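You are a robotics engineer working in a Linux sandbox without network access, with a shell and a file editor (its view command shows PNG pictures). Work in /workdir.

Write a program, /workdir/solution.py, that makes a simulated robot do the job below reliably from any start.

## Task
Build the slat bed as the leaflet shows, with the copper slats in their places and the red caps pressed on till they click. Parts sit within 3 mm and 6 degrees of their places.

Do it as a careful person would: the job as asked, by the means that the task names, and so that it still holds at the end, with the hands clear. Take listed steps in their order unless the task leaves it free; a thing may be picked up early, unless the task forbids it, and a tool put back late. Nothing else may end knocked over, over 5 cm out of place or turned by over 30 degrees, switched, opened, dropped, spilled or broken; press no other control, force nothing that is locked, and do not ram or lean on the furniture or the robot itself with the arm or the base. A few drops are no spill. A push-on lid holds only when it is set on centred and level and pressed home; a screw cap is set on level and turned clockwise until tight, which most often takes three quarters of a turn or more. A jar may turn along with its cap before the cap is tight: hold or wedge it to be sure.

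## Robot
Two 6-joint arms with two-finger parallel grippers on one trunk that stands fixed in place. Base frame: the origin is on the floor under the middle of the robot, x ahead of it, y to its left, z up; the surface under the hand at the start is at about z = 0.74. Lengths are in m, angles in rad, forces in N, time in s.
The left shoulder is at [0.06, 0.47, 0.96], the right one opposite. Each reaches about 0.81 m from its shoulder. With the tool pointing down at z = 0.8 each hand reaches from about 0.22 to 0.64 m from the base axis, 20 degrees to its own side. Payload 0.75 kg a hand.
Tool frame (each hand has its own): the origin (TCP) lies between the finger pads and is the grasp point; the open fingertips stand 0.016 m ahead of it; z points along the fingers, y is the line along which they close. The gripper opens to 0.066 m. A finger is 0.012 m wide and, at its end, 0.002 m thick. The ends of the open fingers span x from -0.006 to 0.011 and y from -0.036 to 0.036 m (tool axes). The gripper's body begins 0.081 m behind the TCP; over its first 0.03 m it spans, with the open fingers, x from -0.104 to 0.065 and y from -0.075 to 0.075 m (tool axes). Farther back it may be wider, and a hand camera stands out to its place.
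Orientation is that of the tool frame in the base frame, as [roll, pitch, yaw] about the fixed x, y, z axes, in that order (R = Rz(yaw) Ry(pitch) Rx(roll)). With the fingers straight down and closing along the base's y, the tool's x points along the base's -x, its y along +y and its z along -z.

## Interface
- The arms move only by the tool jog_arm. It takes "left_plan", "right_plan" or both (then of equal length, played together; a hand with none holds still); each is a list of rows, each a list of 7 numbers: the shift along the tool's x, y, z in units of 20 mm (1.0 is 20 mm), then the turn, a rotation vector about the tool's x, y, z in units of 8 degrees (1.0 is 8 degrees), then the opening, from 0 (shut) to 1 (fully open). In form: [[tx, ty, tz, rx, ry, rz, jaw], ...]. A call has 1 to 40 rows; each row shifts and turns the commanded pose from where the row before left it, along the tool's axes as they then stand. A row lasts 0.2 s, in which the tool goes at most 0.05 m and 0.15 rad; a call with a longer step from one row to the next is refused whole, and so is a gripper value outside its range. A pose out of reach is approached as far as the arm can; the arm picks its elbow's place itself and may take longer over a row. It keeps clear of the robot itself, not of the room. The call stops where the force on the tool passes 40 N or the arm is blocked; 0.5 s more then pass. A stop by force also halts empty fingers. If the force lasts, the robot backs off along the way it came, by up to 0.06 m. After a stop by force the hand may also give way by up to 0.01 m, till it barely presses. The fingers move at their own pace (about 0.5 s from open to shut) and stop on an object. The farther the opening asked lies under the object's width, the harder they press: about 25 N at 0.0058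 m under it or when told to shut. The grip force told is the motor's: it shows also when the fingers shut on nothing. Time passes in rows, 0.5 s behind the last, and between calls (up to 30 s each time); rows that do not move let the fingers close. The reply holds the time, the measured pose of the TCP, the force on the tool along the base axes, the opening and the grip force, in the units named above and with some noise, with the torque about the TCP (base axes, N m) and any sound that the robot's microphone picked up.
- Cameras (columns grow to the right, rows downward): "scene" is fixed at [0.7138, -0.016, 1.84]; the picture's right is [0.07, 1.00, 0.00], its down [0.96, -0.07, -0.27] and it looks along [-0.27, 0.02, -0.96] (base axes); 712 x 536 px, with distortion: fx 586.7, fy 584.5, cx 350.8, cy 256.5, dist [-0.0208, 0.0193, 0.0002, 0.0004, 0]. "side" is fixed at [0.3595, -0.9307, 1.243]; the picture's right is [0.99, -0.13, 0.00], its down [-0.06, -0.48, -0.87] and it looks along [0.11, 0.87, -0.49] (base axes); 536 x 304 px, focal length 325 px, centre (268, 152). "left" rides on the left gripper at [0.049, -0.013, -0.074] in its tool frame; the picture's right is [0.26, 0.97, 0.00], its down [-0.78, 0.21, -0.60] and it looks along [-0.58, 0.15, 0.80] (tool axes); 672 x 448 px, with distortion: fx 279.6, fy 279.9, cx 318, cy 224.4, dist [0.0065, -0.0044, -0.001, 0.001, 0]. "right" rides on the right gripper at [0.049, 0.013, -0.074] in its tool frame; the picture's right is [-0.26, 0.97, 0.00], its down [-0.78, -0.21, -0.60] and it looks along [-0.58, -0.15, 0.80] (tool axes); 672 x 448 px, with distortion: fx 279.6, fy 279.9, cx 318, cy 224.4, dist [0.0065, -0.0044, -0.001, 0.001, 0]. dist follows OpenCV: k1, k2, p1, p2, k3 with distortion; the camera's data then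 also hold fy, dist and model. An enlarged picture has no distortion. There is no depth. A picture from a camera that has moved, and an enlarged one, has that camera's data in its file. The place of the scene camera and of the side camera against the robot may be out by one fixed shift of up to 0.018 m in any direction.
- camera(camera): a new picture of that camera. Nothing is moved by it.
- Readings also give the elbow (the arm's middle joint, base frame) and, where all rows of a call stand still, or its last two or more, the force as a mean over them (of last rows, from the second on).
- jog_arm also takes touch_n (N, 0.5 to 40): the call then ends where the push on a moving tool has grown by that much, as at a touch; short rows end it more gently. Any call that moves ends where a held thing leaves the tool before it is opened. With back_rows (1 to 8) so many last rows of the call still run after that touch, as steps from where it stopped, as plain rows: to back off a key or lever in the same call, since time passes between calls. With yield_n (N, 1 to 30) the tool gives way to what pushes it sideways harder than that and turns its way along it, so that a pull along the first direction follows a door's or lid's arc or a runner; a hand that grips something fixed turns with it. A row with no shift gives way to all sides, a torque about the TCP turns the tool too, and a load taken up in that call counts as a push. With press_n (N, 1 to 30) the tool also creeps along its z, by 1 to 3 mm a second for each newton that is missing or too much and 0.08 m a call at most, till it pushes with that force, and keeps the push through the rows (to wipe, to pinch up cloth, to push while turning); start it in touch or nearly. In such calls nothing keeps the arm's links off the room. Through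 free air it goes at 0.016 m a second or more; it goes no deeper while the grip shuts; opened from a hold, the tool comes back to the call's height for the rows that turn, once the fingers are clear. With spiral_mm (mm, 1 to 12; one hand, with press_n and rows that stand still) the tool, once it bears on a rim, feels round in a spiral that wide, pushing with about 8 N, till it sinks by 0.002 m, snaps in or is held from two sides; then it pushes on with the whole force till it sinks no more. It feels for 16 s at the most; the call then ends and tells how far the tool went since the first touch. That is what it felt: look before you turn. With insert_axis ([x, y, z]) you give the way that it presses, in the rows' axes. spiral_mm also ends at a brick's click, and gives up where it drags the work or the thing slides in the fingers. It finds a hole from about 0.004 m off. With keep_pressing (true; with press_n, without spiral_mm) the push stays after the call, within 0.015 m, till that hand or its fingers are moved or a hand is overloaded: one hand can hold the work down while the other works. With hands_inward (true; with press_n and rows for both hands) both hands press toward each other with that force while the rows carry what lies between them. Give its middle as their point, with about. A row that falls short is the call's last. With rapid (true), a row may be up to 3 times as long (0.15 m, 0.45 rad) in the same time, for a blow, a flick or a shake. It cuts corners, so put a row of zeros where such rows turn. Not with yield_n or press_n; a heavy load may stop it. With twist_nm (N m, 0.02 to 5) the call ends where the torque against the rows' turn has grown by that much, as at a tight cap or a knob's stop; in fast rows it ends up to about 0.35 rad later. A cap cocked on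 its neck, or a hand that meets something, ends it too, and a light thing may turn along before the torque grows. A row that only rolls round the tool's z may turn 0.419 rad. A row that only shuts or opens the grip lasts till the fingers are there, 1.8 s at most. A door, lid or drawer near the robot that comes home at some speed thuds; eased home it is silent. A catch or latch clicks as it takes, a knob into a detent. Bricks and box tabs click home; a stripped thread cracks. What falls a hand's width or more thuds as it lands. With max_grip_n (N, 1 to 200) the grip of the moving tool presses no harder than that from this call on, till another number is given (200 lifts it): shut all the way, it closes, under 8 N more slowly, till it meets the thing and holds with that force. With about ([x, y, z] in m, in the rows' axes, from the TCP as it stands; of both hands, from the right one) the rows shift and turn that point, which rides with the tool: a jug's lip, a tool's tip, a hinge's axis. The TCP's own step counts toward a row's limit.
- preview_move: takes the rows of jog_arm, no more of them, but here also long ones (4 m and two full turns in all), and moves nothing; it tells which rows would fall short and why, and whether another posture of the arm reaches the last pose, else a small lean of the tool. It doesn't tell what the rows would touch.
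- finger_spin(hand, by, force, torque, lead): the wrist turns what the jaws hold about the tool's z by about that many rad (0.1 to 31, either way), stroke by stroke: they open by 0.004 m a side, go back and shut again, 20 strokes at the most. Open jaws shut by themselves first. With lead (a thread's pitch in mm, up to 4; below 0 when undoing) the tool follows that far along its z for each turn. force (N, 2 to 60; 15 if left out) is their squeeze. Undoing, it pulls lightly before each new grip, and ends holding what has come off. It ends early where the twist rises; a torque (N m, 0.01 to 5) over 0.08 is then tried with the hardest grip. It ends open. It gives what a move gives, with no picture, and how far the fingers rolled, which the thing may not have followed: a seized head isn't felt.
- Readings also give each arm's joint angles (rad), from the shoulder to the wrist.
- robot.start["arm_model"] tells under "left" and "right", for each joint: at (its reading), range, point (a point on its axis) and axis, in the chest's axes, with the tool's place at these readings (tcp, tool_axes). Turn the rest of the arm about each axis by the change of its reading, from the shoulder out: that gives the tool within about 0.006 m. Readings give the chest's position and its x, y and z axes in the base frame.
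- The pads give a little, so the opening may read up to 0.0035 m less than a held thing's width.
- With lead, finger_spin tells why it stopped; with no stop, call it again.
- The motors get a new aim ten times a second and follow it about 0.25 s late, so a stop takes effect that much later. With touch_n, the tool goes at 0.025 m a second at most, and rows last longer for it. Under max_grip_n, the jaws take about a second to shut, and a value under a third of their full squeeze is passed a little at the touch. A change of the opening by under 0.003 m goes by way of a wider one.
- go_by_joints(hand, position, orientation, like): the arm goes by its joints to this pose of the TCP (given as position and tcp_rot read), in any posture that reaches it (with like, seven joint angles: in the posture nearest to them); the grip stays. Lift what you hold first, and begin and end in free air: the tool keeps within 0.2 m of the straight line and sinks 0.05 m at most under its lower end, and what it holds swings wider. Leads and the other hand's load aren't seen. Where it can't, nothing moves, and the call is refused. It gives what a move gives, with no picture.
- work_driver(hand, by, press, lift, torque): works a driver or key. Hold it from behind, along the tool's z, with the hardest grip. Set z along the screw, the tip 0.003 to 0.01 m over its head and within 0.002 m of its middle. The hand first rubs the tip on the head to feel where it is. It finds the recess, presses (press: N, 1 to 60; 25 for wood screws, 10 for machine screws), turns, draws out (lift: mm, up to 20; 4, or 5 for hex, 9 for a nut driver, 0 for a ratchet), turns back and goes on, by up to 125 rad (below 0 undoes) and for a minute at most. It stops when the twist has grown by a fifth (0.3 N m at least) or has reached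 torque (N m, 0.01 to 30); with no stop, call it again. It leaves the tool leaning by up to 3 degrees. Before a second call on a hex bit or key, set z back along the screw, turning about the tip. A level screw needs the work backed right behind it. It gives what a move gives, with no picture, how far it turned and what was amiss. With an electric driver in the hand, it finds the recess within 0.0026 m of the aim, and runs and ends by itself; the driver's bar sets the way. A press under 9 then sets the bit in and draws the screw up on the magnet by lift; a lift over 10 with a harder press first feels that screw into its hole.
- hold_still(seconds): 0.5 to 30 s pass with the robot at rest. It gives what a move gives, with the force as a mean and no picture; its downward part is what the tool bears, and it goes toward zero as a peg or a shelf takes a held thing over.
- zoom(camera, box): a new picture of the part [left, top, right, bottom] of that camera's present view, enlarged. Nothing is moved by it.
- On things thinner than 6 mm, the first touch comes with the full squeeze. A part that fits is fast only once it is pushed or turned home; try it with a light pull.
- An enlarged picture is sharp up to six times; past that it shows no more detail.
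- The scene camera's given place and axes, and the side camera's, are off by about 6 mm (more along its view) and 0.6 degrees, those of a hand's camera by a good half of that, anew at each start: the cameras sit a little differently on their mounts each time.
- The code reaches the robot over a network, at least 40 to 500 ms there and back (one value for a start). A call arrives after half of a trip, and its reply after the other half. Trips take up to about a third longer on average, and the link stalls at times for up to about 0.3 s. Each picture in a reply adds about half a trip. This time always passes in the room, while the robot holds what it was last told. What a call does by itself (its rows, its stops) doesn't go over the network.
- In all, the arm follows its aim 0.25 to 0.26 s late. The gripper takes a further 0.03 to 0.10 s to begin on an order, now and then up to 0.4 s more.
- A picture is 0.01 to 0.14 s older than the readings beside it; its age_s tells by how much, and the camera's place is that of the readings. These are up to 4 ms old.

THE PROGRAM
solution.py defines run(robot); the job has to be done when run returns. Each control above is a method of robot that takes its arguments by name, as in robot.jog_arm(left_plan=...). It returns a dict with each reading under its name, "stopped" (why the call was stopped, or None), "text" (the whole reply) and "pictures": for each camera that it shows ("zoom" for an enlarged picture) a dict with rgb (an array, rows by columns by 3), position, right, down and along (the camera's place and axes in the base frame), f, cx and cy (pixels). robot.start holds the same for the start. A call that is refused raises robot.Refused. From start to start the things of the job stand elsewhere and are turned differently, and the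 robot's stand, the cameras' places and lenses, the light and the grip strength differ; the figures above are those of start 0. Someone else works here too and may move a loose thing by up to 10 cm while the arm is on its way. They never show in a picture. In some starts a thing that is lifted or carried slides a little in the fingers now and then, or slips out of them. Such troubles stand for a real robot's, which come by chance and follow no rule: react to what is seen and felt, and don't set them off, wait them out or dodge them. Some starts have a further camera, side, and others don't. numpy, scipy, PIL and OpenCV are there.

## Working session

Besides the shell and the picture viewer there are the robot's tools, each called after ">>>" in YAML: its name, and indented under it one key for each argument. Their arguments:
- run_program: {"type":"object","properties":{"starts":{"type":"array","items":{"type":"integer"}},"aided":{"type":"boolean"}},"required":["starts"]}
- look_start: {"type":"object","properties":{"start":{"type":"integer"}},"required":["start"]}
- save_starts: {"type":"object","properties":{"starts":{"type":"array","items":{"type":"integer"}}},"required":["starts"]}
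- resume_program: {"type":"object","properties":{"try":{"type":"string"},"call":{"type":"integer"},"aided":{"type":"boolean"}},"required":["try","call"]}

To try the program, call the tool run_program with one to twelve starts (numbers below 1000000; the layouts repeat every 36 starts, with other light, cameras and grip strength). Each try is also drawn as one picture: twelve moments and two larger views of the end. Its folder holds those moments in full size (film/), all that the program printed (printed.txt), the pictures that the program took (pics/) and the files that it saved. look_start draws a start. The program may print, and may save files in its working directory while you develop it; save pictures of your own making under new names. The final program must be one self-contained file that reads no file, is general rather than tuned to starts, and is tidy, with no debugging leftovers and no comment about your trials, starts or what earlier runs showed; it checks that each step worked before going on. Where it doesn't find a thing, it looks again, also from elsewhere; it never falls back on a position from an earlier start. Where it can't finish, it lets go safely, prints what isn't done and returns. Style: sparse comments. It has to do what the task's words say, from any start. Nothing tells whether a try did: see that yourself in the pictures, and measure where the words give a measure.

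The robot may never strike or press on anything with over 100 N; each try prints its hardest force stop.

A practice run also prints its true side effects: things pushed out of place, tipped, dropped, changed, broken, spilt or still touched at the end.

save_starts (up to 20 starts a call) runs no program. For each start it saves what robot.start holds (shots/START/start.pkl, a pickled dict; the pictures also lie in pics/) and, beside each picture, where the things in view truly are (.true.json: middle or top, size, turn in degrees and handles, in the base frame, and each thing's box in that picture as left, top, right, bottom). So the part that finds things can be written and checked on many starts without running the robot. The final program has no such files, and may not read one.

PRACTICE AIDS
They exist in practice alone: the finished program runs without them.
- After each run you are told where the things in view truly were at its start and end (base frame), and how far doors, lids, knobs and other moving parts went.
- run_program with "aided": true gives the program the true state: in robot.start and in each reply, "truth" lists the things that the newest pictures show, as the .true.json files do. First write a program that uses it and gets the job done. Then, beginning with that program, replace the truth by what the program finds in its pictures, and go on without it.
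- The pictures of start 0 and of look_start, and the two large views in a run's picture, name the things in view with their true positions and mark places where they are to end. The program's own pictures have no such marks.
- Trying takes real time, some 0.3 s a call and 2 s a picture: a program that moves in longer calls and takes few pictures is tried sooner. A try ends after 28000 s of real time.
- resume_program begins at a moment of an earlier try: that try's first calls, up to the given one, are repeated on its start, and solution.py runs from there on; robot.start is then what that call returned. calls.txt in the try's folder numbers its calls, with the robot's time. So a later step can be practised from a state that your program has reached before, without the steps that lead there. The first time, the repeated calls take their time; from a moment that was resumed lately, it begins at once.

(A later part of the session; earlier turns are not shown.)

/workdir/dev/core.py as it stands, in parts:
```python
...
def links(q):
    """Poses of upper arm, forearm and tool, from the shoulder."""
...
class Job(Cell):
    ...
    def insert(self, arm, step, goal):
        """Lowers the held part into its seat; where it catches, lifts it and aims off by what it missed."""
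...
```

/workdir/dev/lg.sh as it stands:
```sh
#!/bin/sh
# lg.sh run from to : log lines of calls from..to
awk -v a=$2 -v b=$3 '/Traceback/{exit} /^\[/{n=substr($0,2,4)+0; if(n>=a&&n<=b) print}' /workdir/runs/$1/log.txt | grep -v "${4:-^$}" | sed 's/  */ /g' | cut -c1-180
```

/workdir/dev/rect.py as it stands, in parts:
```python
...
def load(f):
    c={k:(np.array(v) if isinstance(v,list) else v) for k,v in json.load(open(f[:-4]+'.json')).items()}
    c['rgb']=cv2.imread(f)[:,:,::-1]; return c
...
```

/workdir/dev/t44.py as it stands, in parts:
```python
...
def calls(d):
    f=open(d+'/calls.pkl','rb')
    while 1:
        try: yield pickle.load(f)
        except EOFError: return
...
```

```bash
cd /workdir; sed -n 401,800p src/e_job.py
```

```text
            offsets, miss = self.offsets(part, goal), untwist(inv(self.frame.T @ goal) @ part.T)
            if offsets[:, 2].max() < engaged + max(0.002, step.depth / 2) \
                    and abs(offsets[:, :2]).max() < (3 if step.entry else 1.6) * MM:
                home = raised(arm.T, -offsets[:, 2].mean() - 1.5 * MM)
                if step.entry:
                    self.move(arm, arm.line(home))
                if arm.miss(home, [PAD])[1] < 6 * MM or step.kind is CAP:
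                    return self.release(arm, self.frame.node)
            miss[0] -= np.clip(miss[4] / np.radians(2), -1, 1) * MM
            aim = np.clip(aim - miss * (0.6, 0.6, 0, 0, 0, 0.5), -spread(4, 1), spread(4, 1))
            self.move(arm, arm.line(raised(arm.T, 0.01), tool_at(hover)))
        raise Trouble(f"the {part.name} does not go in")

    def set_down(self, arm, T):
        part = arm.held
        tool = T @ inv(part.T) @ arm.T
        over = arm.drawn_in(raised(tool, CRUISE - T[2, 3]))
        self.travel(arm, arm.need(over), [raised(tool, 0.01), raised(tool, -2 * MM)])
        self.release(arm)
        part.node.reset(self.grounded(part.T), ROUGH / 2)

    def stand_up(self, slat):
        """Pinches the end of a slat that leans on its neighbour, which brings it upright over its foot."""
        foot = flat(*slat.T[:3, 3], yaw_of(slat.T))
        aside = 0.01 * (slat.T[:3, 2] @ foot[:3, 1]) * foot[:3, 1]
        play, obstacles = 2 * np.linalg.norm(aside), self.bodies() + self.bounds
        options = [(hold.cost - room / MM, arm, hold) for arm in self.arms
                   for hold in holds(arm, SLAT_END, pose(aside) @ foot, grips(SLAT_END))
                   for room in (1.5 * MM, 0, -1.5 * MM) if self.has_room(hold, hold.grip.wide + play, obstacles, room)]
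        if not options:
            raise Trouble("a fallen slat is out of reach")
        _, arm, hold = min(options, key=lambda o: o[0])
        grip = inv(slat.T) @ hold.tool
        self.poise(arm, slat, grip)
        tool = slat.T @ grip
        self.move(arm, arm.line(backed(tool, 0.045), tool), hold.grip.wide + play)
        for share in (0.5, 1):
            self.move(arm, arm.line(pose(-share * aside) @ tool), hold.grip.wide + (1 - share) * play)
        self.move(arm, [], 0)
        self.move(arm, [], hold.grip.wide)
        slat.node.reset(foot, SETTLE)
        self.part = slat
        self.recover()

    def clear_away(self, cap, swept):
        for T in sorted(self.free_spots(swept), key=nearness(cap.T))[:40]:
            if legs := self.route(cap, T):
                return self.set_down(self.fetch(cap, legs), legs[0].end.at)
        raise Trouble("no place to stand a cap")

    def relay(self, caps, goal):
        """Stands one of the caps on the table, or on a free pin, from where a hand can take it to the goal."""
        def remoteness(spot):
            return max(np.linalg.norm(arm.shoulder - spot[0][:3, 3]) for arm in self.arms) + 0.06 * bool(spot[1])

        spots = sorted(((T, None) for T in self.free_spots()), key=remoteness)[:30]
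        spots += [(self.frame.T @ step.seat, step) for step in self.todo[1:]
                  if not any(self.sits(cap, step) for cap in self.parts("cap"))]
        for cap, (T, step) in itertools.product(caps, sorted(spots, key=remoteness)):
            if self.route(cap, goal, T, EASY) and (legs := self.route(cap, T)):
                arm, at = self.fetch(cap, legs), legs[0].end.at
                self.insert(arm, step, inv(self.frame.T) @ at) if step else self.set_down(arm, at)
                return True
        return False

    def thumb(self, cap, top):
        """An arm and a pose in which its shut fingertips rest on a cap's top."""
        options = []
        for arm, heading, lean in itertools.product(self.arms, range(0, 360, 20), (0, 10, 20, 30, 40, 48)):
            R = pointing(np.radians(heading), np.radians(lean))
            tool = pose(top - R @ (0.009 if lean else 0.0035, 0, 0.0165), R)
            q = arm.solve(tool, 0.03)
            if q is not None and arm.solve(arm.lookout(tool)) is not None:
                options.append((strain(q) + (lean / 30) ** 2 + 0.3 * abs(q - arm.q).max(), arm, tool))
        for _, arm, tool in sorted(options, key=lambda o: o[0]):
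            if gap(gripper(raised(tool, 0.003), 0), self.bodies(cap) + self.bounds, 0.005) >= 0.005:
                return arm, tool
        raise Trouble("a cap is out of reach")

    def press(self, cap, step):
        """Pushes a cap down with the shut fingertips, harder and harder until it has clicked."""
        arm, tool = self.thumb(cap, carry(self.frame.T @ step.seat, (0, 0, (CAP_TOP - 0.5) * MM)))
        self.travel(arm, arm.need(arm.lookout(tool)), opening=0)
        self.move(arm, arm.line(raised(tool, 0.015), tool))
        easy, drift = arm.aim, np.zeros(3)
        for force in (8, 14, 19, 23, 27, 31):
            J = joint_axes(arm.q, pose(-links(arm.q)[2][:3, 3]))
            drift = drift + 0.7 * (arm.T - tool)[:3, 3] * (1, 1, 0)
            aim = easy - GIVE * J[2] * force - np.linalg.solve(J, np.r_[drift, 0, 0, 0])
            self.send({arm: list(np.linspace(arm.aim, aim, 4)[1:])})
            if cap.clicked and force > 15 or arm.miss(tool, [PAD])[0] > 0.008:
                break
        self.send({arm: list(np.linspace(arm.aim, easy, 4)[1:])})
        self.move(arm, arm.line(raised(tool, 0.02), arm.lookout(tool)))
        self.move(arm, [], FULL_OPENING)
        return arm

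    def fasten(self, cap, step):
        self.part = cap
        for _ in range(3):
            arm = self.press(cap, step)
            cap.node.loosen(spread((0.5, 0.5, 2), (1, 1, 0)))
            self.verify(arm, cap, step)
            if cap.clicked:
                return
        if self.offsets(cap, step.seat)[0, 2] > -0.7 * MM:
            raise Trouble("a cap does not click")

    def verify(self, arm, part, step):
        self.inspect(arm, part)
        if not self.sits(part, step):
            raise Trouble(f"the {part.name} does not sit right")

    def choose(self, step):
        """A loose part for a step and its route. If none has a good one, a part is first passed on."""
        def best(limit=np.inf):
            loose = [arm.held for arm in self.arms if arm.held] or [
                t for t in self.parts(step.name) if t.seat is None and not (t.kind is CAP and t.clicked)]
            loose.sort(key=lambda t: (t is not self.part, nearness(goal)(t.T)))
            return loose, next(((t, legs) for t in loose if (legs := self.route(t, goal, limit=limit))), None)

        goal = self.frame.T @ step.seat
        loose, choice = best(EASY if step.kind is CAP else np.inf)
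        if choice is None:
            if step.kind is CAP:
                self.relay(loose, goal)
            elif legs := self.route(loose[0], None):
                self.fetch(loose[0], legs)
            elif leaning := [slat for slat in self.parts("slat") if 0.3 < slat.T[2, 2] < 0.97]:
                self.stand_up(leaning[0])
            _, choice = best()
        if choice is None:
            raise Trouble(f"no way to take a {step.name} to its place")
        return choice

    def fit(self, step):
        part = next((t for t in self.parts(step.name) if t.seat is None and self.sits(t, step)), None)
        if part is None:
            part, legs = self.choose(step)
            goal = inv(self.frame.T) @ legs[-1].end.at
            arm = self.fetch(part, legs)
            self.insert(arm, step, goal)
            self.move(arm, self.rise(arm))
            self.move(arm, [], FULL_OPENING)
            self.verify(arm, part, step)
        if step.kind is CAP:
            self.fasten(part, step)
        part.seat, self.part = step.seat, None

    # ------------------------------------------------------------ the frame

    def reach_cost(self, centres, yaws, reach):
        """How awkward the remaining steps are with the frame at each of these places."""
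        lengthwise = np.c_[np.cos(yaws), np.sin(yaws)]
        crosswise = lengthwise[:, ::-1] * (-1, 1)
        total = 0
        for step in self.todo:
            supply = np.mean([t.T[:3, 3] for t in self.parts(step.name) if t.seat is None], axis=0)
            home = min(self.arms, key=lambda a: np.linalg.norm(a.shoulder - supply))
            spot = centres + step.seat[0, 3] * lengthwise + step.seat[1, 3] * crosswise
            axis = crosswise if step.kind is SLAT else lengthwise
            costs = []
            for arm in self.arms:
                way = spot - arm.shoulder[:2]
                distance = np.linalg.norm(way, axis=1)
                along = distance if step.kind is CAP else abs((way * axis).sum(1))
                spare = reach ** 2 - distance ** 2 + along ** 2
                gain = {"cap": 0.1, "pan": 0.125}.get(step.name, 0.16)
                stretch = np.maximum(0, along - np.sqrt(np.maximum(spare, 0))) / gain
                costs.append(np.where((spare < 0) | (stretch > 1), 30 + 100 * distance, stretch ** 2)
                             + 0.35 * (arm is not home))
            total = total + np.minimum(*costs)
        return total

    def frame_goal(self):
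        """The place for the frame that best trades reach against the way there."""
        here = self.frame.T
        moves = corners(np.arange(-0.2, 0.021, 0.01), np.arange(-0.08, 0.081, 0.01), np.radians(range(-30, 31, 10)))
        moves[abs(moves) < 1e-9] = 0
        centres, yaws = here[:2, 3] + moves[:, :2], yaw_of(here) + moves[:, 2]
        fixed = [t for t in self.things if t.kind is not CAP and self.frame.node not in t.node.lineage()]
        points = np.vstack([carry(t.T, t.shape.skin[::3])[:, :2] for t in fixed])
        points = points[np.linalg.norm(points - here[:2, 3], axis=1) < 0.4]

        def room(move):
            local = (points - here[:2, 3] - move[:2]) @ rot_z(yaw_of(here) + move[2])[:2, :2]
            return (abs(local) - FRAME.high[:2]).max(1).min()

        near_side = centres[:, 0] - np.c_[abs(np.cos(yaws)), abs(np.sin(yaws))] @ FRAME.high[:2]
        cost = self.reach_cost(centres, yaws, 0.585) + 1.5 * moves.any(1) + 10 * np.linalg.norm(moves[:, :2], axis=1) \
            + 5 * abs(moves[:, 2]) + 30 * np.maximum(0, self.edge - near_side) + 100 * (centres[:, 0] < self.edge + 0.06)
        needed = min(0.015, room(np.zeros(3)) - 2 * MM)
        best = next(i for i in np.argsort(cost) if all(room(moves[i] * share) >= needed for share in (1, 0.66, 0.33)))
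        return flat(*centres[best], TABLE, yaws[best]) if moves[best].any() else None

    def sliding_grips(self, goal):
        """Grips on the frame's walls, for both hands if they can, that pull it straight to the goal."""
        here, obstacles = self.frame.T, self.bodies(self.frame, *self.contents(self.frame)) + self.bounds
        pull = (goal - here)[:3, 3] + (-1e-3, 0, 0)
        pull /= np.linalg.norm(pull)
        options = {arm: [] for arm in self.arms}
        for arm, (kind, yaw) in itertools.product(self.arms, ((LONG_WALL, 0), (END_WALL, np.pi / 2))):
            for hold in holds(arm, kind, here @ flat(0, 0, 0, yaw), grips(kind)):
                last = goal @ inv(here) @ hold.tool
                q = arm.solve(last, 0.06)
                above = arm.solve(arm.lookout(hold.tool))
                if q is not None and above is not None and hold.tool[:3, 3] @ pull > here[:3, 3] @ pull - 0.05 \
                        and self.has_room(hold, hold.grip.wide, self.bodies() + self.bounds) \
                        and gap(gripper(last, 0.03), obstacles, 0.008) >= 0.008:
                    lever = hold.tool[:3, 3] - here[:3, 3]
                    options[arm].append((0.5 * (hold.cost + strain(q)) - 5 * lever @ pull, np.cross(pull, lever)[2],
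                                         arm, hold, (above, hold.q, q)))
        teams = [(a[0] + b[0] + ((a[1] + b[1]) / 0.07) ** 2 + (0.15 / (abs(a[1] - b[1]) + 0.02)) ** 2, (a, b))
                 for a, b in itertools.product(*options.values())]
        teams += [(a[0] + (a[1] / 0.03) ** 2 + 12, (a,)) for arm in self.arms for a in options[arm]]
        for _, team in sorted(teams, key=lambda t: t[0]):
            if len(team) == 1 or all(gap(self.arms[0].bodies(a, 0.04), self.arms[1].bodies(b, 0.04)) >= 0.02
                                     for a, b in itertools.product(team[0][-1], team[1][-1])):
                return [(arm, inv(here) @ hold.at, hold.grip) for _, _, arm, hold, _ in team]
        raise Trouble("the frame is out of reach")

    def slide(self, goal):
        team = self.sliding_grips(goal)
        hands, goal = [arm for arm, *_ in team], inv(self.frame.T) @ goal
        for arm, turn, grip in team:
            self.poise(arm, self.frame, turn @ grip.T)
            arm.busy = True
        for arm, turn, grip in team:
            self.grasp(arm, self.frame, turn, grip)
        goal, targets = self.frame.T @ goal, {arm: arm.T for arm in hands}
        for _ in range(14):
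            here = self.frame.T
            left = untwist(inv(here) @ goal)
            size = max(np.linalg.norm(left[:3]), abs(left[5]) * 0.2)
            if size < 0.006 or any(arm.miss(targets[arm], [PAD])[0] > 0.035 for arm in hands):
                break
            shift = here @ twist(left * min(1, 0.025 / size)) @ inv(here)
            before = np.mean([arm.T[:3, 3] for arm in hands], axis=0)
            self.send({arm: arm.lead([arm.need(between(targets[arm], shift @ targets[arm], share)) for share in eased(5)])
                       for arm in hands})
            targets = {arm: shift @ T for arm, T in targets.items()}
            moved = np.mean([arm.T[:3, 3] for arm in hands], axis=0) - before
            self.frame.node.reset(flat(*(here[:2, 3] + moved[:2]), TABLE, yaw_of(here)), ROUGH)
            self.follow(self.frame, self.scene)
            if not self.match(self.shoot(focus=self.around(self.frame)), [self.frame]):
                break
        self.send({arm: list(np.linspace(arm.aim, arm.q - trail(arm.q).mean(0), 4)[1:]) for arm in hands})
        for arm, _, grip in team:
            self.move(arm, [], grip.wide)
        for arm in hands:
            self.move(arm, self.rise(arm))
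            arm.busy = False
        self.frame.node.loosen(ROCKED)
        for camera in [None] + hands:
            self.match(self.shoot(camera, None if camera else self.around(self.frame)), [self.frame])

    def place_frame(self):
        """Slides the frame to where every place in it can be reached, if it is not there."""
        for _ in range(3):
            goal = self.frame_goal()
            if goal is None:
                return
            swept = [(SWEEP, between(self.frame.T, goal, share)) for share in (0, 0.5, 1, 1.1)]
            for cap in self.parts("cap"):
                if cap.seat is None and gap([cap.body], swept) < 0.02:
                    self.clear_away(cap, swept)
            self.slide(goal)

    # ------------------------------------------------------------ the whole

    def hunt(self, part):
        """Makes sure of a part that may have fallen, whichever way up, with all cameras at once."""
        guesses = [(part.node.local, part.node.parent)] + part.homes
        if part.kind is CAP:
            part.node.reset(min(self.places(part, self.shoot()), key=nearness(part.T), default=part.T), ROUGH)
        last, focus = part.T, self.around(part, 0.06)
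        views = [self.shoot(focus=focus)]
        for arm in sorted(self.arms, key=lambda a: np.linalg.norm(a.shoulder - last[:3, 3])):
            self.watch(arm, part, np.eye(3)[2], (40, 55, 70))
        views += [self.shoot(arm, focus) for arm in self.arms]
        views = [view for view in views if (abs(view.pixel(last[:3, 3]) / view.size - 0.5) < 0.45).all()]
        return self.identify(part, views, last, guesses)

    def identify(self, part, views, last, guesses):
        """Fits the guesses, and what a search adds to them, to all views, and keeps the best."""
        guesses = [(T, SETTLE if holder else TUMBLED, holder) for T, holder in guesses]
        part.node.reset(flat(0, 0, 0), ROUGH)
        near = [t for t in self.things if distance_to(*t.body, last[None, :3, 3], 0.1) < 0.1]
        for view in views if near else []:
            self.match(view, sorted(near, key=lambda t: t.kind is not None)[:6])
        if part.kind is CAP:
            spot = min((T for view in views for T in self.places(part, view)), key=nearness(last), default=last)
            lying = pose((-CAP_TOP / 2 * MM, 0, 0.008), rot_y(np.pi / 2))
            guesses = [guess for guess in guesses if guess[2]] + [(spot, spread((4, 4, 1), 0.1), None)]
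            guesses += [(spot @ flat(0, 0, 0, yaw) @ lying, spread((1, 4, 4), (8, 0.1, 0)), None)
                        for yaw in np.radians(range(0, 360, 24))]
        else:
            for view in views:
                view.explain(self.bodies() + (view.arms or self.arm_bodies()))
            guesses += [(T, TUMBLED, None) for T in tumbles(part.shape, last, views)]
        before, results = (self.world.x, self.world.cov), []
        for T, sigma, holder in guesses:
            self.world.x, self.world.cov = (a.copy() for a in before)
            part.node.reset(T, sigma, holder)
            for view in views:
                self.match(view, [part], least=0.3)
            fits = [self.fit_to(view, [part]) for view in views]
            rating = np.average([self.rating(fit) for fit in fits], weights=[fit.count[part] + 1 for fit in fits])
            results.append((rating + 0.03 * bool(holder) + 0.03 * (part.T[2, 2] > 0.99), T, holder, self.world.x, self.world.cov))
        rating, part.node.nominal, part.node.parent, self.world.x, self.world.cov = max(results, key=lambda r: r[0])
        return rating > part.shape.usual - 0.12

    def recover(self):
        """Frees the hands after a step went wrong, and makes sure of the frame and the part in question."""
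        for arm in self.arms:
            arm.busy = False
            if arm.lost:
                arm.held.node.reset(self.grounded(arm.held.T), ROUGH)
                arm.held = None
        for arm in self.arms:
            if not arm.held and arm.asked < FULL_OPENING:
                self.move(arm, [], min(FULL_OPENING, max(arm.asked, arm.opening + 0.007)))
        self.park()
        part = None if any(arm.held for arm in self.arms) else self.part
        holders = [node for _, node in part.homes] + [part.node.parent] if part else []
        for thing in [self.frame] + [t for t in (self.tray, self.rack) if t.node in holders]:
            if not self.match(self.shoot(focus=self.around(thing)), [thing] + self.contents(thing), [(thing.node, ROUGH)]):
                self.find(thing)
        if part and not self.hunt(part):
            self.find(part)
        self.close_bounds()

    def attempt(self, action, *args):
        troubles = []
        while len(troubles) < 7:
            try:
                if troubles:
                    self.recover()
                return action(*args)
            except Trouble as trouble:
                troubles.append(trouble)
        raise troubles[-1]

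    def order_caps(self):
        """The pins nearest to the caps come last: till then they can serve to pass a cap on."""
        supply = np.mean([cap.T[:3, 3] for cap in self.parts("cap")], axis=0)
        home = min((arm.shoulder for arm in self.arms), key=lambda at: np.linalg.norm(at - supply))
        self.todo[-4:] = sorted(self.todo[-4:], key=lambda s: -np.linalg.norm((self.frame.T @ s.seat)[:3, 3] - home))

    def build(self):
        self.survey()
        for arm in self.arms:
            self.attempt(self.calibrate, arm)
        self.attempt(self.find_caps)
        self.attempt(self.place_frame)
        self.order_caps()
        while self.todo:
            self.attempt(self.fit, self.todo[0])
            self.todo.pop(0)
        self.attempt(self.park)

    def let_go(self):
        """Puts what is still held back where it came from, and takes the hands away."""
        for arm in self.arms:
            arm.busy = False
            with contextlib.suppress(Trouble):
                if arm.held:
                    part, (T, holder) = arm.held, arm.held.homes[0]
                    legs = self.route(part, holder.T @ T if holder else T) or self.route(part, self.grounded(part.T))
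                    if legs:
                        self.set_down(self.fetch(part, legs), legs[-1].end.at)
        for arm in self.arms:
            with contextlib.suppress(Trouble):
                if arm.held:
                    self.release(arm)
        with contextlib.suppress(Trouble):
            self.park()


def run(robot):
    job = Job(robot)
    try:
        job.build()
    except Trouble as trouble:
        job.let_go()
        print(f"Stopped: {trouble}. Not in place: {', '.join(step.name for step in job.todo) or 'nothing'}.")
    else:
        print("The slat bed is built.")
```

```bash
cd /workdir; cat > /tmp/rd.py <<'E'
import pickle,sys,numpy as np
np.set_printoptions(suppress=True,linewidth=200,precision=3)
sys.path.insert(0,'dev')
from core import *
f=open(f'runs/{sys.argv[1]}/calls.pkl','rb'); a,b=int(sys.argv[2]),int(sys.argv[3])
while True:
    try: n,name,k,r,aims=pickle.load(f)
    except EOFError: break
    if a<=n<=b and name not in('camera','zoom'):
        s='right'
        print(n,name,len(k.get('right_plan',[])),len(k.get('left_plan',[])),r['time'],'pos',r['right_position'],'q',np.array(r['right_joint angles']),'aim',aims['right'],'aimpos',links(aims['right'])[2][:3,3]+(0.06,-0.47,0.96))
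        print('    ',[l for l in r['text'].split('\n') if not l.startswith(('time','left','right','chest'))])
E
python /tmp/rd.py 028_start121 460 476; python /tmp/rd.py 028_start125 476 490
```

```text
460 jog_arm 0 5 960.2 pos [0.4839, -0.1499, 0.9021] q [ 0.461  0.471  0.     1.574  0.716  0.848 -1.356] aim [ 0.462  0.461  1.566  0.722  0.847 -1.363] aimpos [ 0.486 -0.147  0.911]
     ['heard: snap']
461 jog_arm 0 5 961.9 pos [0.4839, -0.1498, 0.902] q [ 0.461  0.471  0.     1.574  0.716  0.848 -1.356] aim [ 0.462  0.461  1.566  0.722  0.847 -1.363] aimpos [ 0.486 -0.147  0.911]
     []
462 jog_arm 0 5 963.6 pos [0.4839, -0.1498, 0.9019] q [ 0.461  0.471  0.     1.574  0.716  0.848 -1.356] aim [ 0.462  0.461  1.566  0.722  0.847 -1.363] aimpos [ 0.486 -0.147  0.911]
     []
463 jog_arm 0 5 965.2 pos [0.4839, -0.1498, 0.9018] q [ 0.461  0.473  0.     1.574  0.716  0.848 -1.356] aim [ 0.462  0.461  1.566  0.722  0.847 -1.363] aimpos [ 0.486 -0.147  0.911]
     []
464 jog_arm 0 12 968.3 pos [0.4839, -0.1497, 0.9017] q [ 0.461  0.473  0.     1.574  0.716  0.846 -1.356] aim [ 0.462  0.461  1.566  0.722  0.847 -1.363] aimpos [ 0.486 -0.147  0.911]
     []
465 jog_arm 0 4 971.0 pos [0.4839, -0.1497, 0.9016] q [ 0.461  0.473  0.     1.574  0.716  0.846 -1.356] aim [ 0.462  0.461  1.566  0.722  0.847 -1.363] aimpos [ 0.486 -0.147  0.911]
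     []
468 jog_arm 20 0 976.8 pos [0.2573, -0.2681, 0.8646] q [ 1.016  0.058  0.     2.255 -0.379  0.983 -0.89 ] aim [ 1.022  0.039  2.254 -0.385  0.987 -0.88 ] aimpos [ 0.258 -0.266  0.871]
     []
470 jog_arm 15 0 980.2 pos [0.2657, -0.2833, 0.7752] q [ 0.962  0.307  0.     2.339 -0.522  0.667 -0.749] aim [ 0.94   0.351  2.352 -0.57   0.607 -0.704] aimpos [ 0.268 -0.289  0.76 ]
     []
471 jog_arm 4 0 981.9 pos [0.2658, -0.2847, 0.7746] q [ 0.96   0.307  0.     2.342 -0.529  0.663 -0.731] aim [ 0.94   0.351  2.352 -0.57   0.607 -0.704] aimpos [ 0.268 -0.289  0.76 ]
     []
472 jog_arm 0 40 990.6 pos [0.2648, -0.2853, 0.774] q [ 0.96   0.307  0.     2.346 -0.531  0.663 -0.73 ] aim [ 0.94   0.351  2.352 -0.57   0.607 -0.704] aimpos [ 0.268 -0.289  0.76 ]
     []
473 jog_arm 0 2 991.7 pos [0.2647, -0.2854, 0.7739] q [ 0.96   0.307  0.     2.346 -0.531  0.661 -0.73 ] aim [ 0.94   0.351  2.352 -0.57   0.607 -0.704] aimpos [ 0.268 -0.289  0.76 ]
     []
474 jog_arm 13 0 995.0 pos [0.2584, -0.2692, 0.8802] q [ 1.018  0.017  0.     2.241 -0.38   1.028 -0.894] aim [ 1.002  0.022  2.258 -0.391  0.976 -0.893] aimpos [ 0.263 -0.269  0.874]
     []
475 jog_arm 40 0 1004.0 pos [0.1457, -0.7689, 1.0418] q [-1.272 -0.208  0.     1.862 -0.03   1.412 -0.072] aim [-1.452 -0.217  1.838  0.002  1.399  0.001] aimpos [ 0.098 -0.785  1.053]
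     []
476 jog_arm 10 0 1006.7 pos [0.0963, -0.7793, 1.058] q [-1.457 -0.216  0.     1.817  0.003  1.454 -0.01 ] aim [-1.452 -0.217  1.838  0.002  1.399  0.001] aimpos [ 0.098 -0.785  1.053]
     []
476 jog_arm 0 11 1005.0 pos [0.363, 0.0113, 0.9791] q [ 0.951  0.445  0.     1.295  0.204  0.942 -0.232] aim [ 0.95   0.491  1.41   0.258  0.761 -0.298] aimpos [0.364 0.015 0.926]
     []
477 jog_arm 0 5 1006.6 pos [0.363, 0.0113, 0.979] q [ 0.951  0.445  0.     1.295  0.204  0.942 -0.232] aim [ 0.95   0.491  1.41   0.258  0.761 -0.298] aimpos [0.364 0.015 0.926]
     ['heard: snap']
478 jog_arm 0 5 1008.3 pos [0.3634, 0.0112, 0.979] q [ 0.951  0.445  0.     1.295  0.204  0.942 -0.232] aim [ 0.95   0.491  1.41   0.258  0.761 -0.298] aimpos [0.364 0.015 0.926]
     []
479 jog_arm 0 5 1010.0 pos [0.3634, 0.0113, 0.9789] q [ 0.951  0.445  0.     1.295  0.204  0.942 -0.232] aim [ 0.95   0.491  1.41   0.258  0.761 -0.298] aimpos [0.364 0.015 0.926]
     []
480 jog_arm 0 5 1011.6 pos [0.3633, 0.0113, 0.9788] q [ 0.951  0.445  0.     1.295  0.204  0.942 -0.232] aim [ 0.95   0.491  1.41   0.258  0.761 -0.298] aimpos [0.364 0.015 0.926]
     []
481 jog_arm 0 12 1014.7 pos [0.3633, 0.0113, 0.9785] q [ 0.951  0.447  0.     1.295  0.204  0.942 -0.232] aim [ 0.95   0.491  1.41   0.258  0.761 -0.298] aimpos [0.364 0.015 0.926]
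     []
482 jog_arm 0 4 1016.6 pos [0.363, 0.0112, 0.9782] q [ 0.951  0.447  0.     1.295  0.204  0.942 -0.232] aim [ 0.95   0.491  1.41   0.258  0.761 -0.298] aimpos [0.364 0.015 0.926]
     []
485 jog_arm 24 0 1023.4 pos [0.3289, -0.4512, 0.9295] q [-0.08   0.086  0.     1.993  0.204  1.489  0.37 ] aim [-0.083  0.192  2.085  0.223  1.282  0.323] aimpos [ 0.329 -0.45   0.869]
     []
487 jog_arm 18 0 1028.2 pos [0.2973, -0.4368, 0.8289] q [-0.042  0.222  0.     2.234  0.241  1.114  0.326] aim [-0.033  0.43   2.242  0.293  0.909  0.247] aimpos [ 0.297 -0.432  0.763]
     []
488 jog_arm 4 0 1029.8 pos [0.2964, -0.4365, 0.828] q [-0.042  0.225  0.     2.236  0.244  1.112  0.316] aim [-0.033  0.43   2.242  0.293  0.909  0.247] aimpos [ 0.297 -0.432  0.763]
     []
489 jog_arm 0 40 1038.5 pos [0.2956, -0.4362, 0.8275] q [-0.04   0.225  0.     2.238  0.244  1.112  0.316] aim [-0.033  0.43   2.242  0.293  0.909  0.247] aimpos [ 0.297 -0.432  0.763]
     []
490 jog_arm 0 4 1040.0 pos [0.2955, -0.4362, 0.8275] q [-0.04   0.227  0.     2.238  0.244  1.112  0.316] aim [-0.033  0.43   2.242  0.293  0.909  0.247] aimpos [ 0.297 -0.432  0.763]
     []
```

```bash
cd /workdir; python /tmp/rd.py 028_start125 440 476 | grep -v "jog_arm 0 " | grep -v "^ *\[\]"; sh dev/lg.sh 028_start125 445 476 'xxxx' | cut -c1-170 | head -90
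```

```text
441 jog_arm 19 0 905.9 pos [0.3367, -0.3042, 0.8643] q [ 0.845  0.457  0.     1.834 -0.508  1.497  2.615] aim [ 0.848  0.431  1.834 -0.517  1.502  2.615] aimpos [ 0.339 -0.303  0.874]
443 jog_arm 15 0 910.1 pos [0.338, -0.3582, 0.7625] q [ 0.745  0.642  0.     1.988 -0.614  1.18   2.742] aim [ 0.743  0.639  1.994 -0.621  1.177  2.747] aimpos [ 0.338 -0.36   0.763]
444 jog_arm 4 0 911.8 pos [0.3377, -0.3586, 0.7623] q [ 0.745  0.644  0.     1.988 -0.614  1.18   2.74 ] aim [ 0.743  0.639  1.994 -0.621  1.177  2.747] aimpos [ 0.338 -0.36   0.763]
447 jog_arm 40 0 929.7 pos [0.2319, 0.1789, 0.8269] q [ 1.487  1.035  0.     0.876 -0.878  0.862  1.407] aim [ 1.487  1.163  0.823 -0.943  0.802  1.507] aimpos [0.232 0.185 0.771]
448 jog_arm 5 0 930.8 pos [0.2319, 0.1789, 0.8268] q [ 1.487  1.035  0.     0.876 -0.88   0.862  1.408] aim [ 1.487  1.163  0.823 -0.943  0.802  1.507] aimpos [0.232 0.185 0.771]
449 jog_arm 4 0 932.4 pos [0.2321, 0.179, 0.8259] q [ 1.485  1.038  0.     0.873 -0.871  0.864  1.396] aim [ 1.487  1.163  0.823 -0.943  0.802  1.507] aimpos [0.232 0.185 0.771]
450 jog_arm 40 0 941.6 pos [0.5181, -0.6222, 1.0628] q [-0.178  0.26   0.     1.274 -0.356  1.388  0.524] aim [-1.452 -0.217  1.848  0.002  1.399 -0.001] aimpos [ 0.098 -0.783  1.049]
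451 jog_arm 27 0 947.6 pos [0.0974, -0.7844, 1.1108] q [-1.452 -0.195  0.     1.621  0.002  1.618 -0.007] aim [-1.452 -0.217  1.848  0.002  1.399 -0.001] aimpos [ 0.098 -0.783  1.049]
458 jog_arm 40 0 979.8 pos [0.4492, -0.0832, 1.0038] q [ 0.723  0.382  0.     1.299  0.188  1.037 -0.213] aim [ 0.95   0.491  1.41   0.258  0.761 -0.298] aimpos [0.364 0.015 0.926]
459 jog_arm 11 0 982.7 pos [0.3639, 0.0111, 0.9824] q [ 0.949  0.44   0.     1.292  0.206  0.944 -0.232] aim [ 0.95   0.491  1.41   0.258  0.761 -0.298] aimpos [0.364 0.015 0.926]
460 hold_still 0 0 983.8 pos [0.3639, 0.0111, 0.9821] q [ 0.949  0.44   0.     1.293  0.206  0.944 -0.232] aim [ 0.95   0.491  1.41   0.258  0.761 -0.298] aimpos [0.364 0.015 0.926]
462 hold_still 0 0 985.4 pos [0.3637, 0.011, 0.982] q [ 0.949  0.442  0.     1.293  0.206  0.944 -0.232] aim [ 0.95   0.491  1.41   0.258  0.761 -0.298] aimpos [0.364 0.015 0.926]
465 hold_still 0 0 989.3 pos [0.3638, 0.0111, 0.9811] q [ 0.949  0.442  0.     1.293  0.206  0.944 -0.232] aim [ 0.95   0.491  1.41   0.258  0.761 -0.298] aimpos [0.364 0.015 0.926]
467 hold_still 0 0 991.0 pos [0.3637, 0.0112, 0.9809] q [ 0.949  0.442  0.     1.293  0.206  0.942 -0.232] aim [ 0.95   0.491  1.41   0.258  0.761 -0.298] aimpos [0.364 0.015 0.926]
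[ 445] . jog l n40 F[-0.7 1.8 -4.2] o66.1 
[ 446] . jog l n3 F[ 0. 1.6 -2.4] o66.1 err [-0.4 0.1 0.5]
[ 447] . jog r n40 F[-0.8 1.8 4.2] o14.8 
[ 448] . jog r n5 F[-0.6 -0.3 4.9] o14.8 err [-0.6 0. 66.7]
[ 448] release right
[ 449] . jog r n4 F[ -0.9 -15.3 6.3] o25.9 
[ 449] route cap (448.0 147.3 796.8 | 90.2 t0.1)
[ 449] -> route [('left', 'x0 l0 t3', '0.0')]
[ 449] take left cap (0.0 0.0 0.0 | -90.0 t0.0) 
[ 449] poise left cap (-0.0 -3.0 19.5 | 90.0 t0.0)
[ 450] . jog r n40 F[10.8 -2.4 2.2] o25.9 
[ 451] . jog r n27 F[ 1.3 -4.7 2.1] o25.9 err [-0.8 -0.6 67.4]
[ 452] . jog l n40 F[-1.1 1.5 1.9] o66.1 
[ 453] . jog l n9 F[ 1.5 -0.9 3. ] o66.1 err [ 1.2 -0.1 0.6]
[ 454] fit 0454_161 left f280 cap:0.80/38 z2=0 d [0.2 0.2 0. ] (243.6 177.3 740.0 | 30.1 t0.0) 0.1s
[ 454] grasp left cap (0.0 0.0 0.0 | -90.0 t0.0) 
[ 455] . jog l n15 F[ 0.9 -1.8 3. ] o36.1 err [-0.2 -1.9 1.7]
[ 455] miss [-0.2 -2. 1.7] [2. 1.7]
[ 456] . jog l n4 F[0.2 1.7 6.4] o15.0 
[ 456] insert left cap (143.0 -76.1 56.5 | -90.0 t0.0)
[ 457] . jog l n26 F[ 0.5 -1.5 2.9] o15.0 err [0.2 0.1 1.6]
[ 457] watch right cap 
[ 458] . jog r n40 F[-5. -4.1 0.4] o66.0 
[ 459] . jog r n11 F[ 0. -1.2 2.3] o66.0 err [ 1.6 -0.2 64.8]
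[ 459] inspect left cap
[ 460] . hol 
[ 461] fit 0461_162 right f738 cap:0.79/24 fr:0.83/164 co:0.00/0 co:0.80/53 fe:0.86/206 fe:0.00/0 z2=2 d [0.5 0.3 1.1] (447.1 148.1 820.4 | 0.4 t0.3) 0.2s
[ 462] . hol 
[ 463] fit 0463_163 left f280 cap:0.62/27 fr:0.68/107 co:0.00/0 co:0.77/104 fe:0.86/218 fe:0.00/0 z2=1 d [-0.1 -0.1 0.1] (446.9 148.0 820.3 | 0.5 t0.3) 0.2s
[ 463] -> inspect (144.0 -75.3 80.0 | -89.7 t0.3) doubt 0.19
[ 464] . jog l n8 F[ 2.1 -1.6 2.7] o15.0 err [-0.2 0.6 1. ]
[ 464] inspect left cap
[ 465] . hol 
[ 466] fit 0466_164 right f746 cap:0.75/23 fr:0.79/152 co:0.00/0 co:0.81/65 fe:0.85/203 fe:0.00/0 z2=0 d [ 0. 0. -0.3] (447.3 147.5 800.6 | -0.1 t0.2) 0.2s
[ 467] . hol 
[ 468] fit 0468_165 left f280 cap:0.66/27 fr:0.72/112 co:0.00/0 co:0.75/108 fe:0.84/181 fe:0.00/0 z2=1 d [-0.1 -0.2 0.1] (447.1 147.5 800.3 | -0.0 t0.2) 0.1s
[ 468] -> inspect (143.5 -75.6 59.9 | -90.2 t0.3) doubt 0.18
[ 469] . jog l n4 F[ 3.3 -1.7 4.5] o15.0 err [ 0.1 -0. 2. ]
[ 469] miss [ 0.1 -0. 1.9] [0.1 1.9]
[ 469] release left 
[ 470] . jog l n4 F[ 1.2 -0.8 2.4] o26.1 
[ 471] . jog l n10 F[ 1.5 -0.8 -5.4] o26.1 err [ 0.4 -0.3 -0.5]
[ 472] . jog l n4 F[ 1.4 0. -5.1] o65.9 
[ 472] inspect left cap
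[ 473] fit 0473_166 right f749 cap:0.74/46 fr:0.81/153 co:0.95/3 co:0.83/69 fe:0.86/195 fe:0.70/3 z2=4 d [ 2. 1.9 -2.6] (449.2 149.3 794.6 | -0.0 t1.1) 0.2s
[ 474] fit 0474_167 left f280 cap:0.69/37 fr:0.69/82 co:0.00/0 co:0.77/98 fe:0.81/215 fe:0.00/0 z2=7 d [-1.4 -2.4 2.6] (447.8 146.9 797.2 | 0.0 t0.8) 0.1s
[ 474] -> inspect (142.9 -76.3 56.9 | -90.1 t0.8) doubt 0.23
[ 474] fasten cap cap
[ 474] press cap cap
[ 475] . jog l n7 F[ 1.2 -0.8 -4.8] o0.1 err [ 0.1 -0.1 0.2]
[ 476] . jog l n11 F[1.1 0.1 3.2] o0.1 err [ 1.2 -0.5 0.7]
```

```bash
cd /workdir; cat > /tmp/rt.py <<'E'
import pickle,sys,numpy as np
f=open(f'runs/{sys.argv[1]}/calls.pkl','rb'); ns=list(map(int,sys.argv[2:]))
while True:
    try: n,name,k,r,aims=pickle.load(f)
    except EOFError: break
    if n in ns: print(n,name,r['text'],'\n',list(r.keys()))
E
python /tmp/rt.py 028_start125 447 ; python /tmp/rt.py 028_start121 470
```

```text
447 jog_arm time: 929.7
left_position: [0.0976, 0.7843, 1.0449]
left_tcp_rot: [3.138, 0.1, -1.689]
left_force: [0.8, 1.8, -2.1]
left_ft_torque: [0.03, -0.08, -0.01]
left_opening: 0.0661
left_grasp_force: 0.1
left_joint angles: [-1.449, -0.204, 0.0, 1.848, -0.003, 1.398, 0.002]
left_elbow: [0.0597, 0.4668, 1.2677]
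right_position: [0.2319, 0.1789, 0.8269]
right_tcp_rot: [3.115, 0.831, -2.606]
right_force: [-0.8, 1.8, 4.2]
right_ft_torque: [-0.15, 0.15, -0.15]
right_opening: 0.0148
right_grasp_force: 32.3
right_joint angles: [1.487, 1.035, 0.0, 0.876, -0.878, 0.862, 1.407]
right_elbow: [0.0837, -0.1837, 1.0644]
right hand out of reach, approached as far as the arm can: row 36 (row 36: the arm would meet the robot's body; short by 0.005 m and 0.0 rad)
right joints allow a turn about the tool's z of: [0.524, -0.175]
chest position: [0.0001, 0.0, 0.9601]
chest axes: [[1.0, 0.0, 0.0], [0.0, 1.0, 0.0], [0.0, 0.0, 1.0]] 
 ['stopped', 'text', 'time', 'left_position', 'left_tcp_rot', 'left_force', 'left_ft_torque', 'left_opening', 'left_grasp_force', 'left_joint angles', 'left_elbow', 'right_position', 'right_tcp_rot', 'right_force', 'right_ft_torque', 'right_opening', 'right_grasp_force', 'right_joint angles', 'right_elbow', 'right hand out of reach, approached as far as the arm can', "right joints allow a turn about the tool's z of", 'chest position', 'chest axes']
470 jog_arm time: 980.2
left_position: [0.5441, 0.1066, 0.9005]
left_tcp_rot: [-3.117, 0.321, 2.107]
left_force: [1.4, -1.3, 0.0]
left_ft_torque: [0.01, 0.12, 0.04]
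left_opening: 0.0663
left_grasp_force: 0.0
left_joint angles: [0.592, 0.777, 0.0, 0.935, 0.173, 1.154, -0.496]
left_elbow: [0.2711, 0.3275, 1.1323]
right_position: [0.2657, -0.2833, 0.7752]
right_tcp_rot: [-3.115, -0.327, -0.996]
right_force: [1.3, 1.9, 3.4]
right_ft_torque: [-0.22, 0.07, -0.13]
right_opening: 0.0359
right_grasp_force: 0.0
right_joint angles: [0.962, 0.307, 0.0, 2.339, -0.522, 0.667, -0.749]
right_elbow: [0.1428, -0.3495, 1.2276]
right hand out of reach, approached as far as the arm can: row 11 (row 11: the arm would meet the robot's body; short by 0.007 m and 0.0 rad)
right joints allow a turn about the tool's z of: [0.0, 0.0]
chest position: [0.0, -0.0, 0.96]
chest axes: [[1.0, 0.0, 0.0], [0.0, 1.0, 0.0], [0.0, 0.0, 1.0]] 
 ['stopped', 'text', 'time', 'left_position', 'left_tcp_rot', 'left_force', 'left_ft_torque', 'left_opening', 'left_grasp_force', 'left_joint angles', 'left_elbow', 'right_position', 'right_tcp_rot', 'right_force', 'right_ft_torque', 'right_opening', 'right_grasp_force', 'right_joint angles', 'right_elbow', 'right hand out of reach, approached as far as the arm can', "right joints allow a turn about the tool's z of", 'chest position', 'chest axes']
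```

```bash
cd /workdir; cat > /tmp/errs.py <<'E'
import pickle,sys,glob,numpy as np
np.set_printoptions(suppress=True,linewidth=200,precision=2)
sys.path.insert(0,'dev')
from core import *
for d in sorted(glob.glob('runs/02[3-9]_*/moves.pkl')):
    M=pickle.load(open(d,'rb')); prev={}
    for n,side,goal,q0,held,fn,q,aim in M:
        e=(links(q)[2]-links(goal)[2])[:3,3]*1e3
        big=np.linalg.norm(e)>9
        if big and not prev.get(side): print(d[5:-10],n,side,fn,held,'e',e,'goal',goal,'pos',links(goal)[2][:3,3]+(0.06,0.47 if side=='left' else -0.47,0.96))
        prev[side]=big
E
python /tmp/errs.py
```

```text
023_start36 48 right g  e [13.54 -5.39  0.42] goal [1.04 0.66 1.54 0.02 0.96 1.97] pos [ 0.29 -0.06  0.79]
023_start37 64 left g  e [9.58 4.51 0.7 ] goal [-0.76  0.92  1.06 -0.18  1.05  0.83] pos [0.45 0.05 0.78]
023_start40 48 right g  e [ 8.76 -3.5   0.56] goal [ 0.9   0.95  0.98  0.01  1.18 -2.06] pos [ 0.41 -0.03  0.78]
023_start40 252 left travel copper slat e [175.63 351.69  54.06] goal [-0.86  0.76  1.16  0.05  1.22  0.92] pos [0.41 0.07 0.83]
023_start40 263 left grasp  e [ 0.72 -7.1   7.19] goal [-0.02  0.86  1.14  0.04  1.15  0.33] pos [0.6  0.46 0.78]
023_start50 64 right g  e [14.36 -8.39  0.23] goal [ 0.59  0.98  0.96  0.23  1.04 -1.09] pos [ 0.53 -0.11  0.77]
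023_start58 50 left g  e [10.69  3.78  0.37] goal [-0.92  0.97  0.92 -0.22  1.15 -2.27] pos [ 0.39 -0.02  0.79]
023_start58 274 left travel steel slat e [160.28  93.66 -18.84] goal [-0.73  0.42  1.56 -0.22  1.06 -2.29] pos [0.39 0.13 0.9 ]
023_start71 60 left g  e [ 9.54  6.46 -0.27] goal [-1.03  0.96  1.14 -0.56  0.36  0.87] pos [ 0.37 -0.12  0.79]
023_start71 64 right g  e [ 9.03 -3.62  0.33] goal [ 0.46  0.77  1.36 -0.08  0.87  0.37] pos [ 0.55 -0.25  0.78]
023_start71 165 left travel  e [ 2.2  -2.34  9.09] goal [-0.45  0.83  0.96 -0.11  1.59 -0.51] pos [0.51 0.23 0.86]
025_start36 55 right g  e [12.55 -4.89 -0.42] goal [ 1.06  0.66  1.54  0.02  0.96 -1.15] pos [ 0.29 -0.06  0.78]
025_start36 57 left g  e [9.04 0.58 1.06] goal [-0.86  0.71  1.46  0.01  0.91 -1.51] pos [0.39 0.09 0.78]
025_start37 56 left g  e [10.17  4.36  0.45] goal [-0.76  0.92  1.06 -0.19  1.05  0.83] pos [0.45 0.05 0.78]
025_start40 56 right g  e [ 9.51 -1.35  1.01] goal [ 0.91  0.85  1.18  0.01  1.07 -2.11] pos [ 0.39 -0.04  0.78]
025_start40 534 left travel steel slat e [  5.32 348.67  49.99] goal [-0.62  1.08  0.6  -0.38  1.2   1.1 ] pos [0.55 0.04 0.84]
025_start40 536 right travel  e [  1.1   -1.67 -10.86] goal [-1.45 -0.2   1.85  0.    1.4   0.  ] pos [ 0.1  -0.78  1.04]
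025_start40 569 right travel fence e [ 6.39 -4.48 23.16] goal [ 0.16  0.74  1.68 -1.18  0.91 -2.15] pos [ 0.56 -0.54  0.78]
025_start40 602 right travel fence e [ 251.43 -590.29   -5.42] goal [ 1.34  0.68  1.34 -0.92  0.9   0.23] pos [0.31 0.06 0.89]
025_start67 86 right travel comb e [-0.56  1.34 27.62] goal [ 1.35  0.74  1.63 -1.06  0.86  0.56] pos [ 0.3  -0.02  0.78]
026_start74 62 right g  e [11.16 -8.34  0.21] goal [0.87 0.59 1.68 0.23 0.72 2.29] pos [ 0.34 -0.09  0.79]
026_start74 66 left g  e [9.45 3.87 0.76] goal [-0.91  0.83  1.37  0.76  0.71 -1.43] pos [0.48 0.07 0.78]
026_start77 55 right g  e [ 9.78 -1.7   0.67] goal [ 0.85  0.73  1.42  0.02  0.96 -0.59] pos [ 0.39 -0.09  0.78]
026_start77 63 left g  e [10.2  -1.01  1.69] goal [-0.92  0.52  1.84 -0.04  0.75 -2.33] pos [0.31 0.13 0.78]
026_start77 247 left travel steel slat e [131.88 276.01  45.92] goal [-1.04  0.86  0.94 -0.03  1.3  -0.9 ] pos [ 0.34 -0.02  0.84]
026_start78 54 right g  e [10.33 -2.8   0.86] goal [0.88 0.89 1.1  0.02 1.12 1.83] pos [ 0.41 -0.04  0.78]
026_start80 54 right g  e [ 9.65 -2.05  0.26] goal [ 0.87  0.93  1.04 -0.02  1.16 -2.11] pos [ 0.42 -0.05  0.78]
026_start80 58 right g  e [ 9.54 -3.12  0.7 ] goal [ 0.93  0.8   1.28 -0.02  1.04 -2.09] pos [ 0.37 -0.05  0.78]
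026_start80 62 left g  e [ 9.64 -1.38  1.15] goal [-0.91  0.63  1.63  0.01  0.86 -0.8 ] pos [0.34 0.11 0.78]
026_start80 221 left insert steel slat e [ 1.52 -2.83 12.78] goal [-1.12  0.78  1.23  0.07  1.19  0.48] pos [0.29 0.01 0.81]
026_start81 56 right g  e [ 9.55 -1.63  0.29] goal [ 0.89  0.9   1.1  -0.04  1.17 -2.22] pos [ 0.4  -0.06  0.78]
026_start81 62 left g  e [ 9.73 -0.81  1.7 ] goal [-0.93  0.61  1.68  0.05  0.82  2.28] pos [0.34 0.11 0.77]
026_start83 56 left g  e [11.1   2.42  0.6 ] goal [-0.93  0.84  1.22 -0.11  0.95  0.76] pos [0.38 0.01 0.78]
026_start83 217 left insert copper slat e [ 2.51 -2.33 10.75] goal [-1.03  1.02  0.75  0.17  1.28  2.14] pos [ 0.4  -0.03  0.81]
026_start83 300 right insert steel slat e [ 3.02  2.51 11.14] goal [ 1.07  0.47  1.9  -0.8   0.68 -1.41] pos [ 0.35 -0.13  0.81]
026_start84 61 right g  e [ 9.15 -4.87  0.41] goal [0.7  0.66 1.56 0.56 0.77 1.81] pos [ 0.4  -0.09  0.8 ]
026_start84 234 left travel steel slat e [276.91 192.01  57.91] goal [-1.01  0.65  1.42 -0.12  0.76  0.53] pos [ 0.34 -0.01  0.83]
028_start121 58 left g  e [ 9.89 -0.04  0.4 ] goal [-0.92  0.62  1.65 -0.17  1.02  2.37] pos [0.29 0.11 0.78]
028_start121 58 right g  e [10.23 -0.08  0.72] goal [ 1.16  0.6   1.69 -0.26  0.76  1.34] pos [ 0.28 -0.06  0.78]
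028_start121 114 right insert comb e [-0.42  0.97 11.98] goal [ 1.23  1.09  0.74 -0.65  1.16  1.45] pos [0.38 0.08 0.81]
028_start121 470 right grasp  e [-0.9   7.57 16.57] goal [ 0.94  0.36  2.35 -0.57  0.61 -0.71] pos [ 0.27 -0.29  0.76]
028_start122 69 right g  e [13.44 -8.9   0.05] goal [0.58 0.99 0.98 0.25 1.02 2.03] pos [ 0.53 -0.11  0.77]
028_start123 61 right g  e [10.26 -4.18  0.34] goal [ 0.94  0.64  1.6   0.35  0.61 -0.77] pos [ 0.33 -0.02  0.79]
028_start123 67 left g  e [11.01 -0.39  1.56] goal [-0.84  0.69  1.51 -0.16  1.04 -0.64] pos [0.35 0.11 0.78]
028_start124 62 left g  e [10.2   8.75 -0.16] goal [-0.97  0.63  1.63  0.21  0.82  1.74] pos [0.35 0.1  0.78]
028_start124 316 left insert steel slat e [ 2.06 -2.7  12.43] goal [-0.96  0.9   0.98 -0.06  1.13  0.36] pos [ 0.39 -0.02  0.81]
028_start125 59 right g  e [ 9.07 -0.8   0.63] goal [ 0.91  0.64  1.6   0.    0.86 -0.66] pos [ 0.35 -0.1   0.78]
028_start125 61 left g  e [9.85 0.41 0.77] goal [-0.92  0.58  1.72 -0.04  0.81 -2.47] pos [0.32 0.11 0.78]
028_start125 448 right travel cap e [-0.64  0.04 66.67] goal [ 1.49  1.17  0.83 -0.94  0.81  1.51] pos [0.23 0.18 0.76]
028_start154 56 left g  e [ 8.5  -3.    1.55] goal [-0.87  0.72  1.44 -0.    0.92 -0.67] pos [0.38 0.08 0.78]
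028_start154 60 right g  e [10.1  -1.73  0.86] goal [ 1.04  0.66  1.57 -0.03  0.87 -2.03] pos [ 0.3  -0.06  0.78]
```

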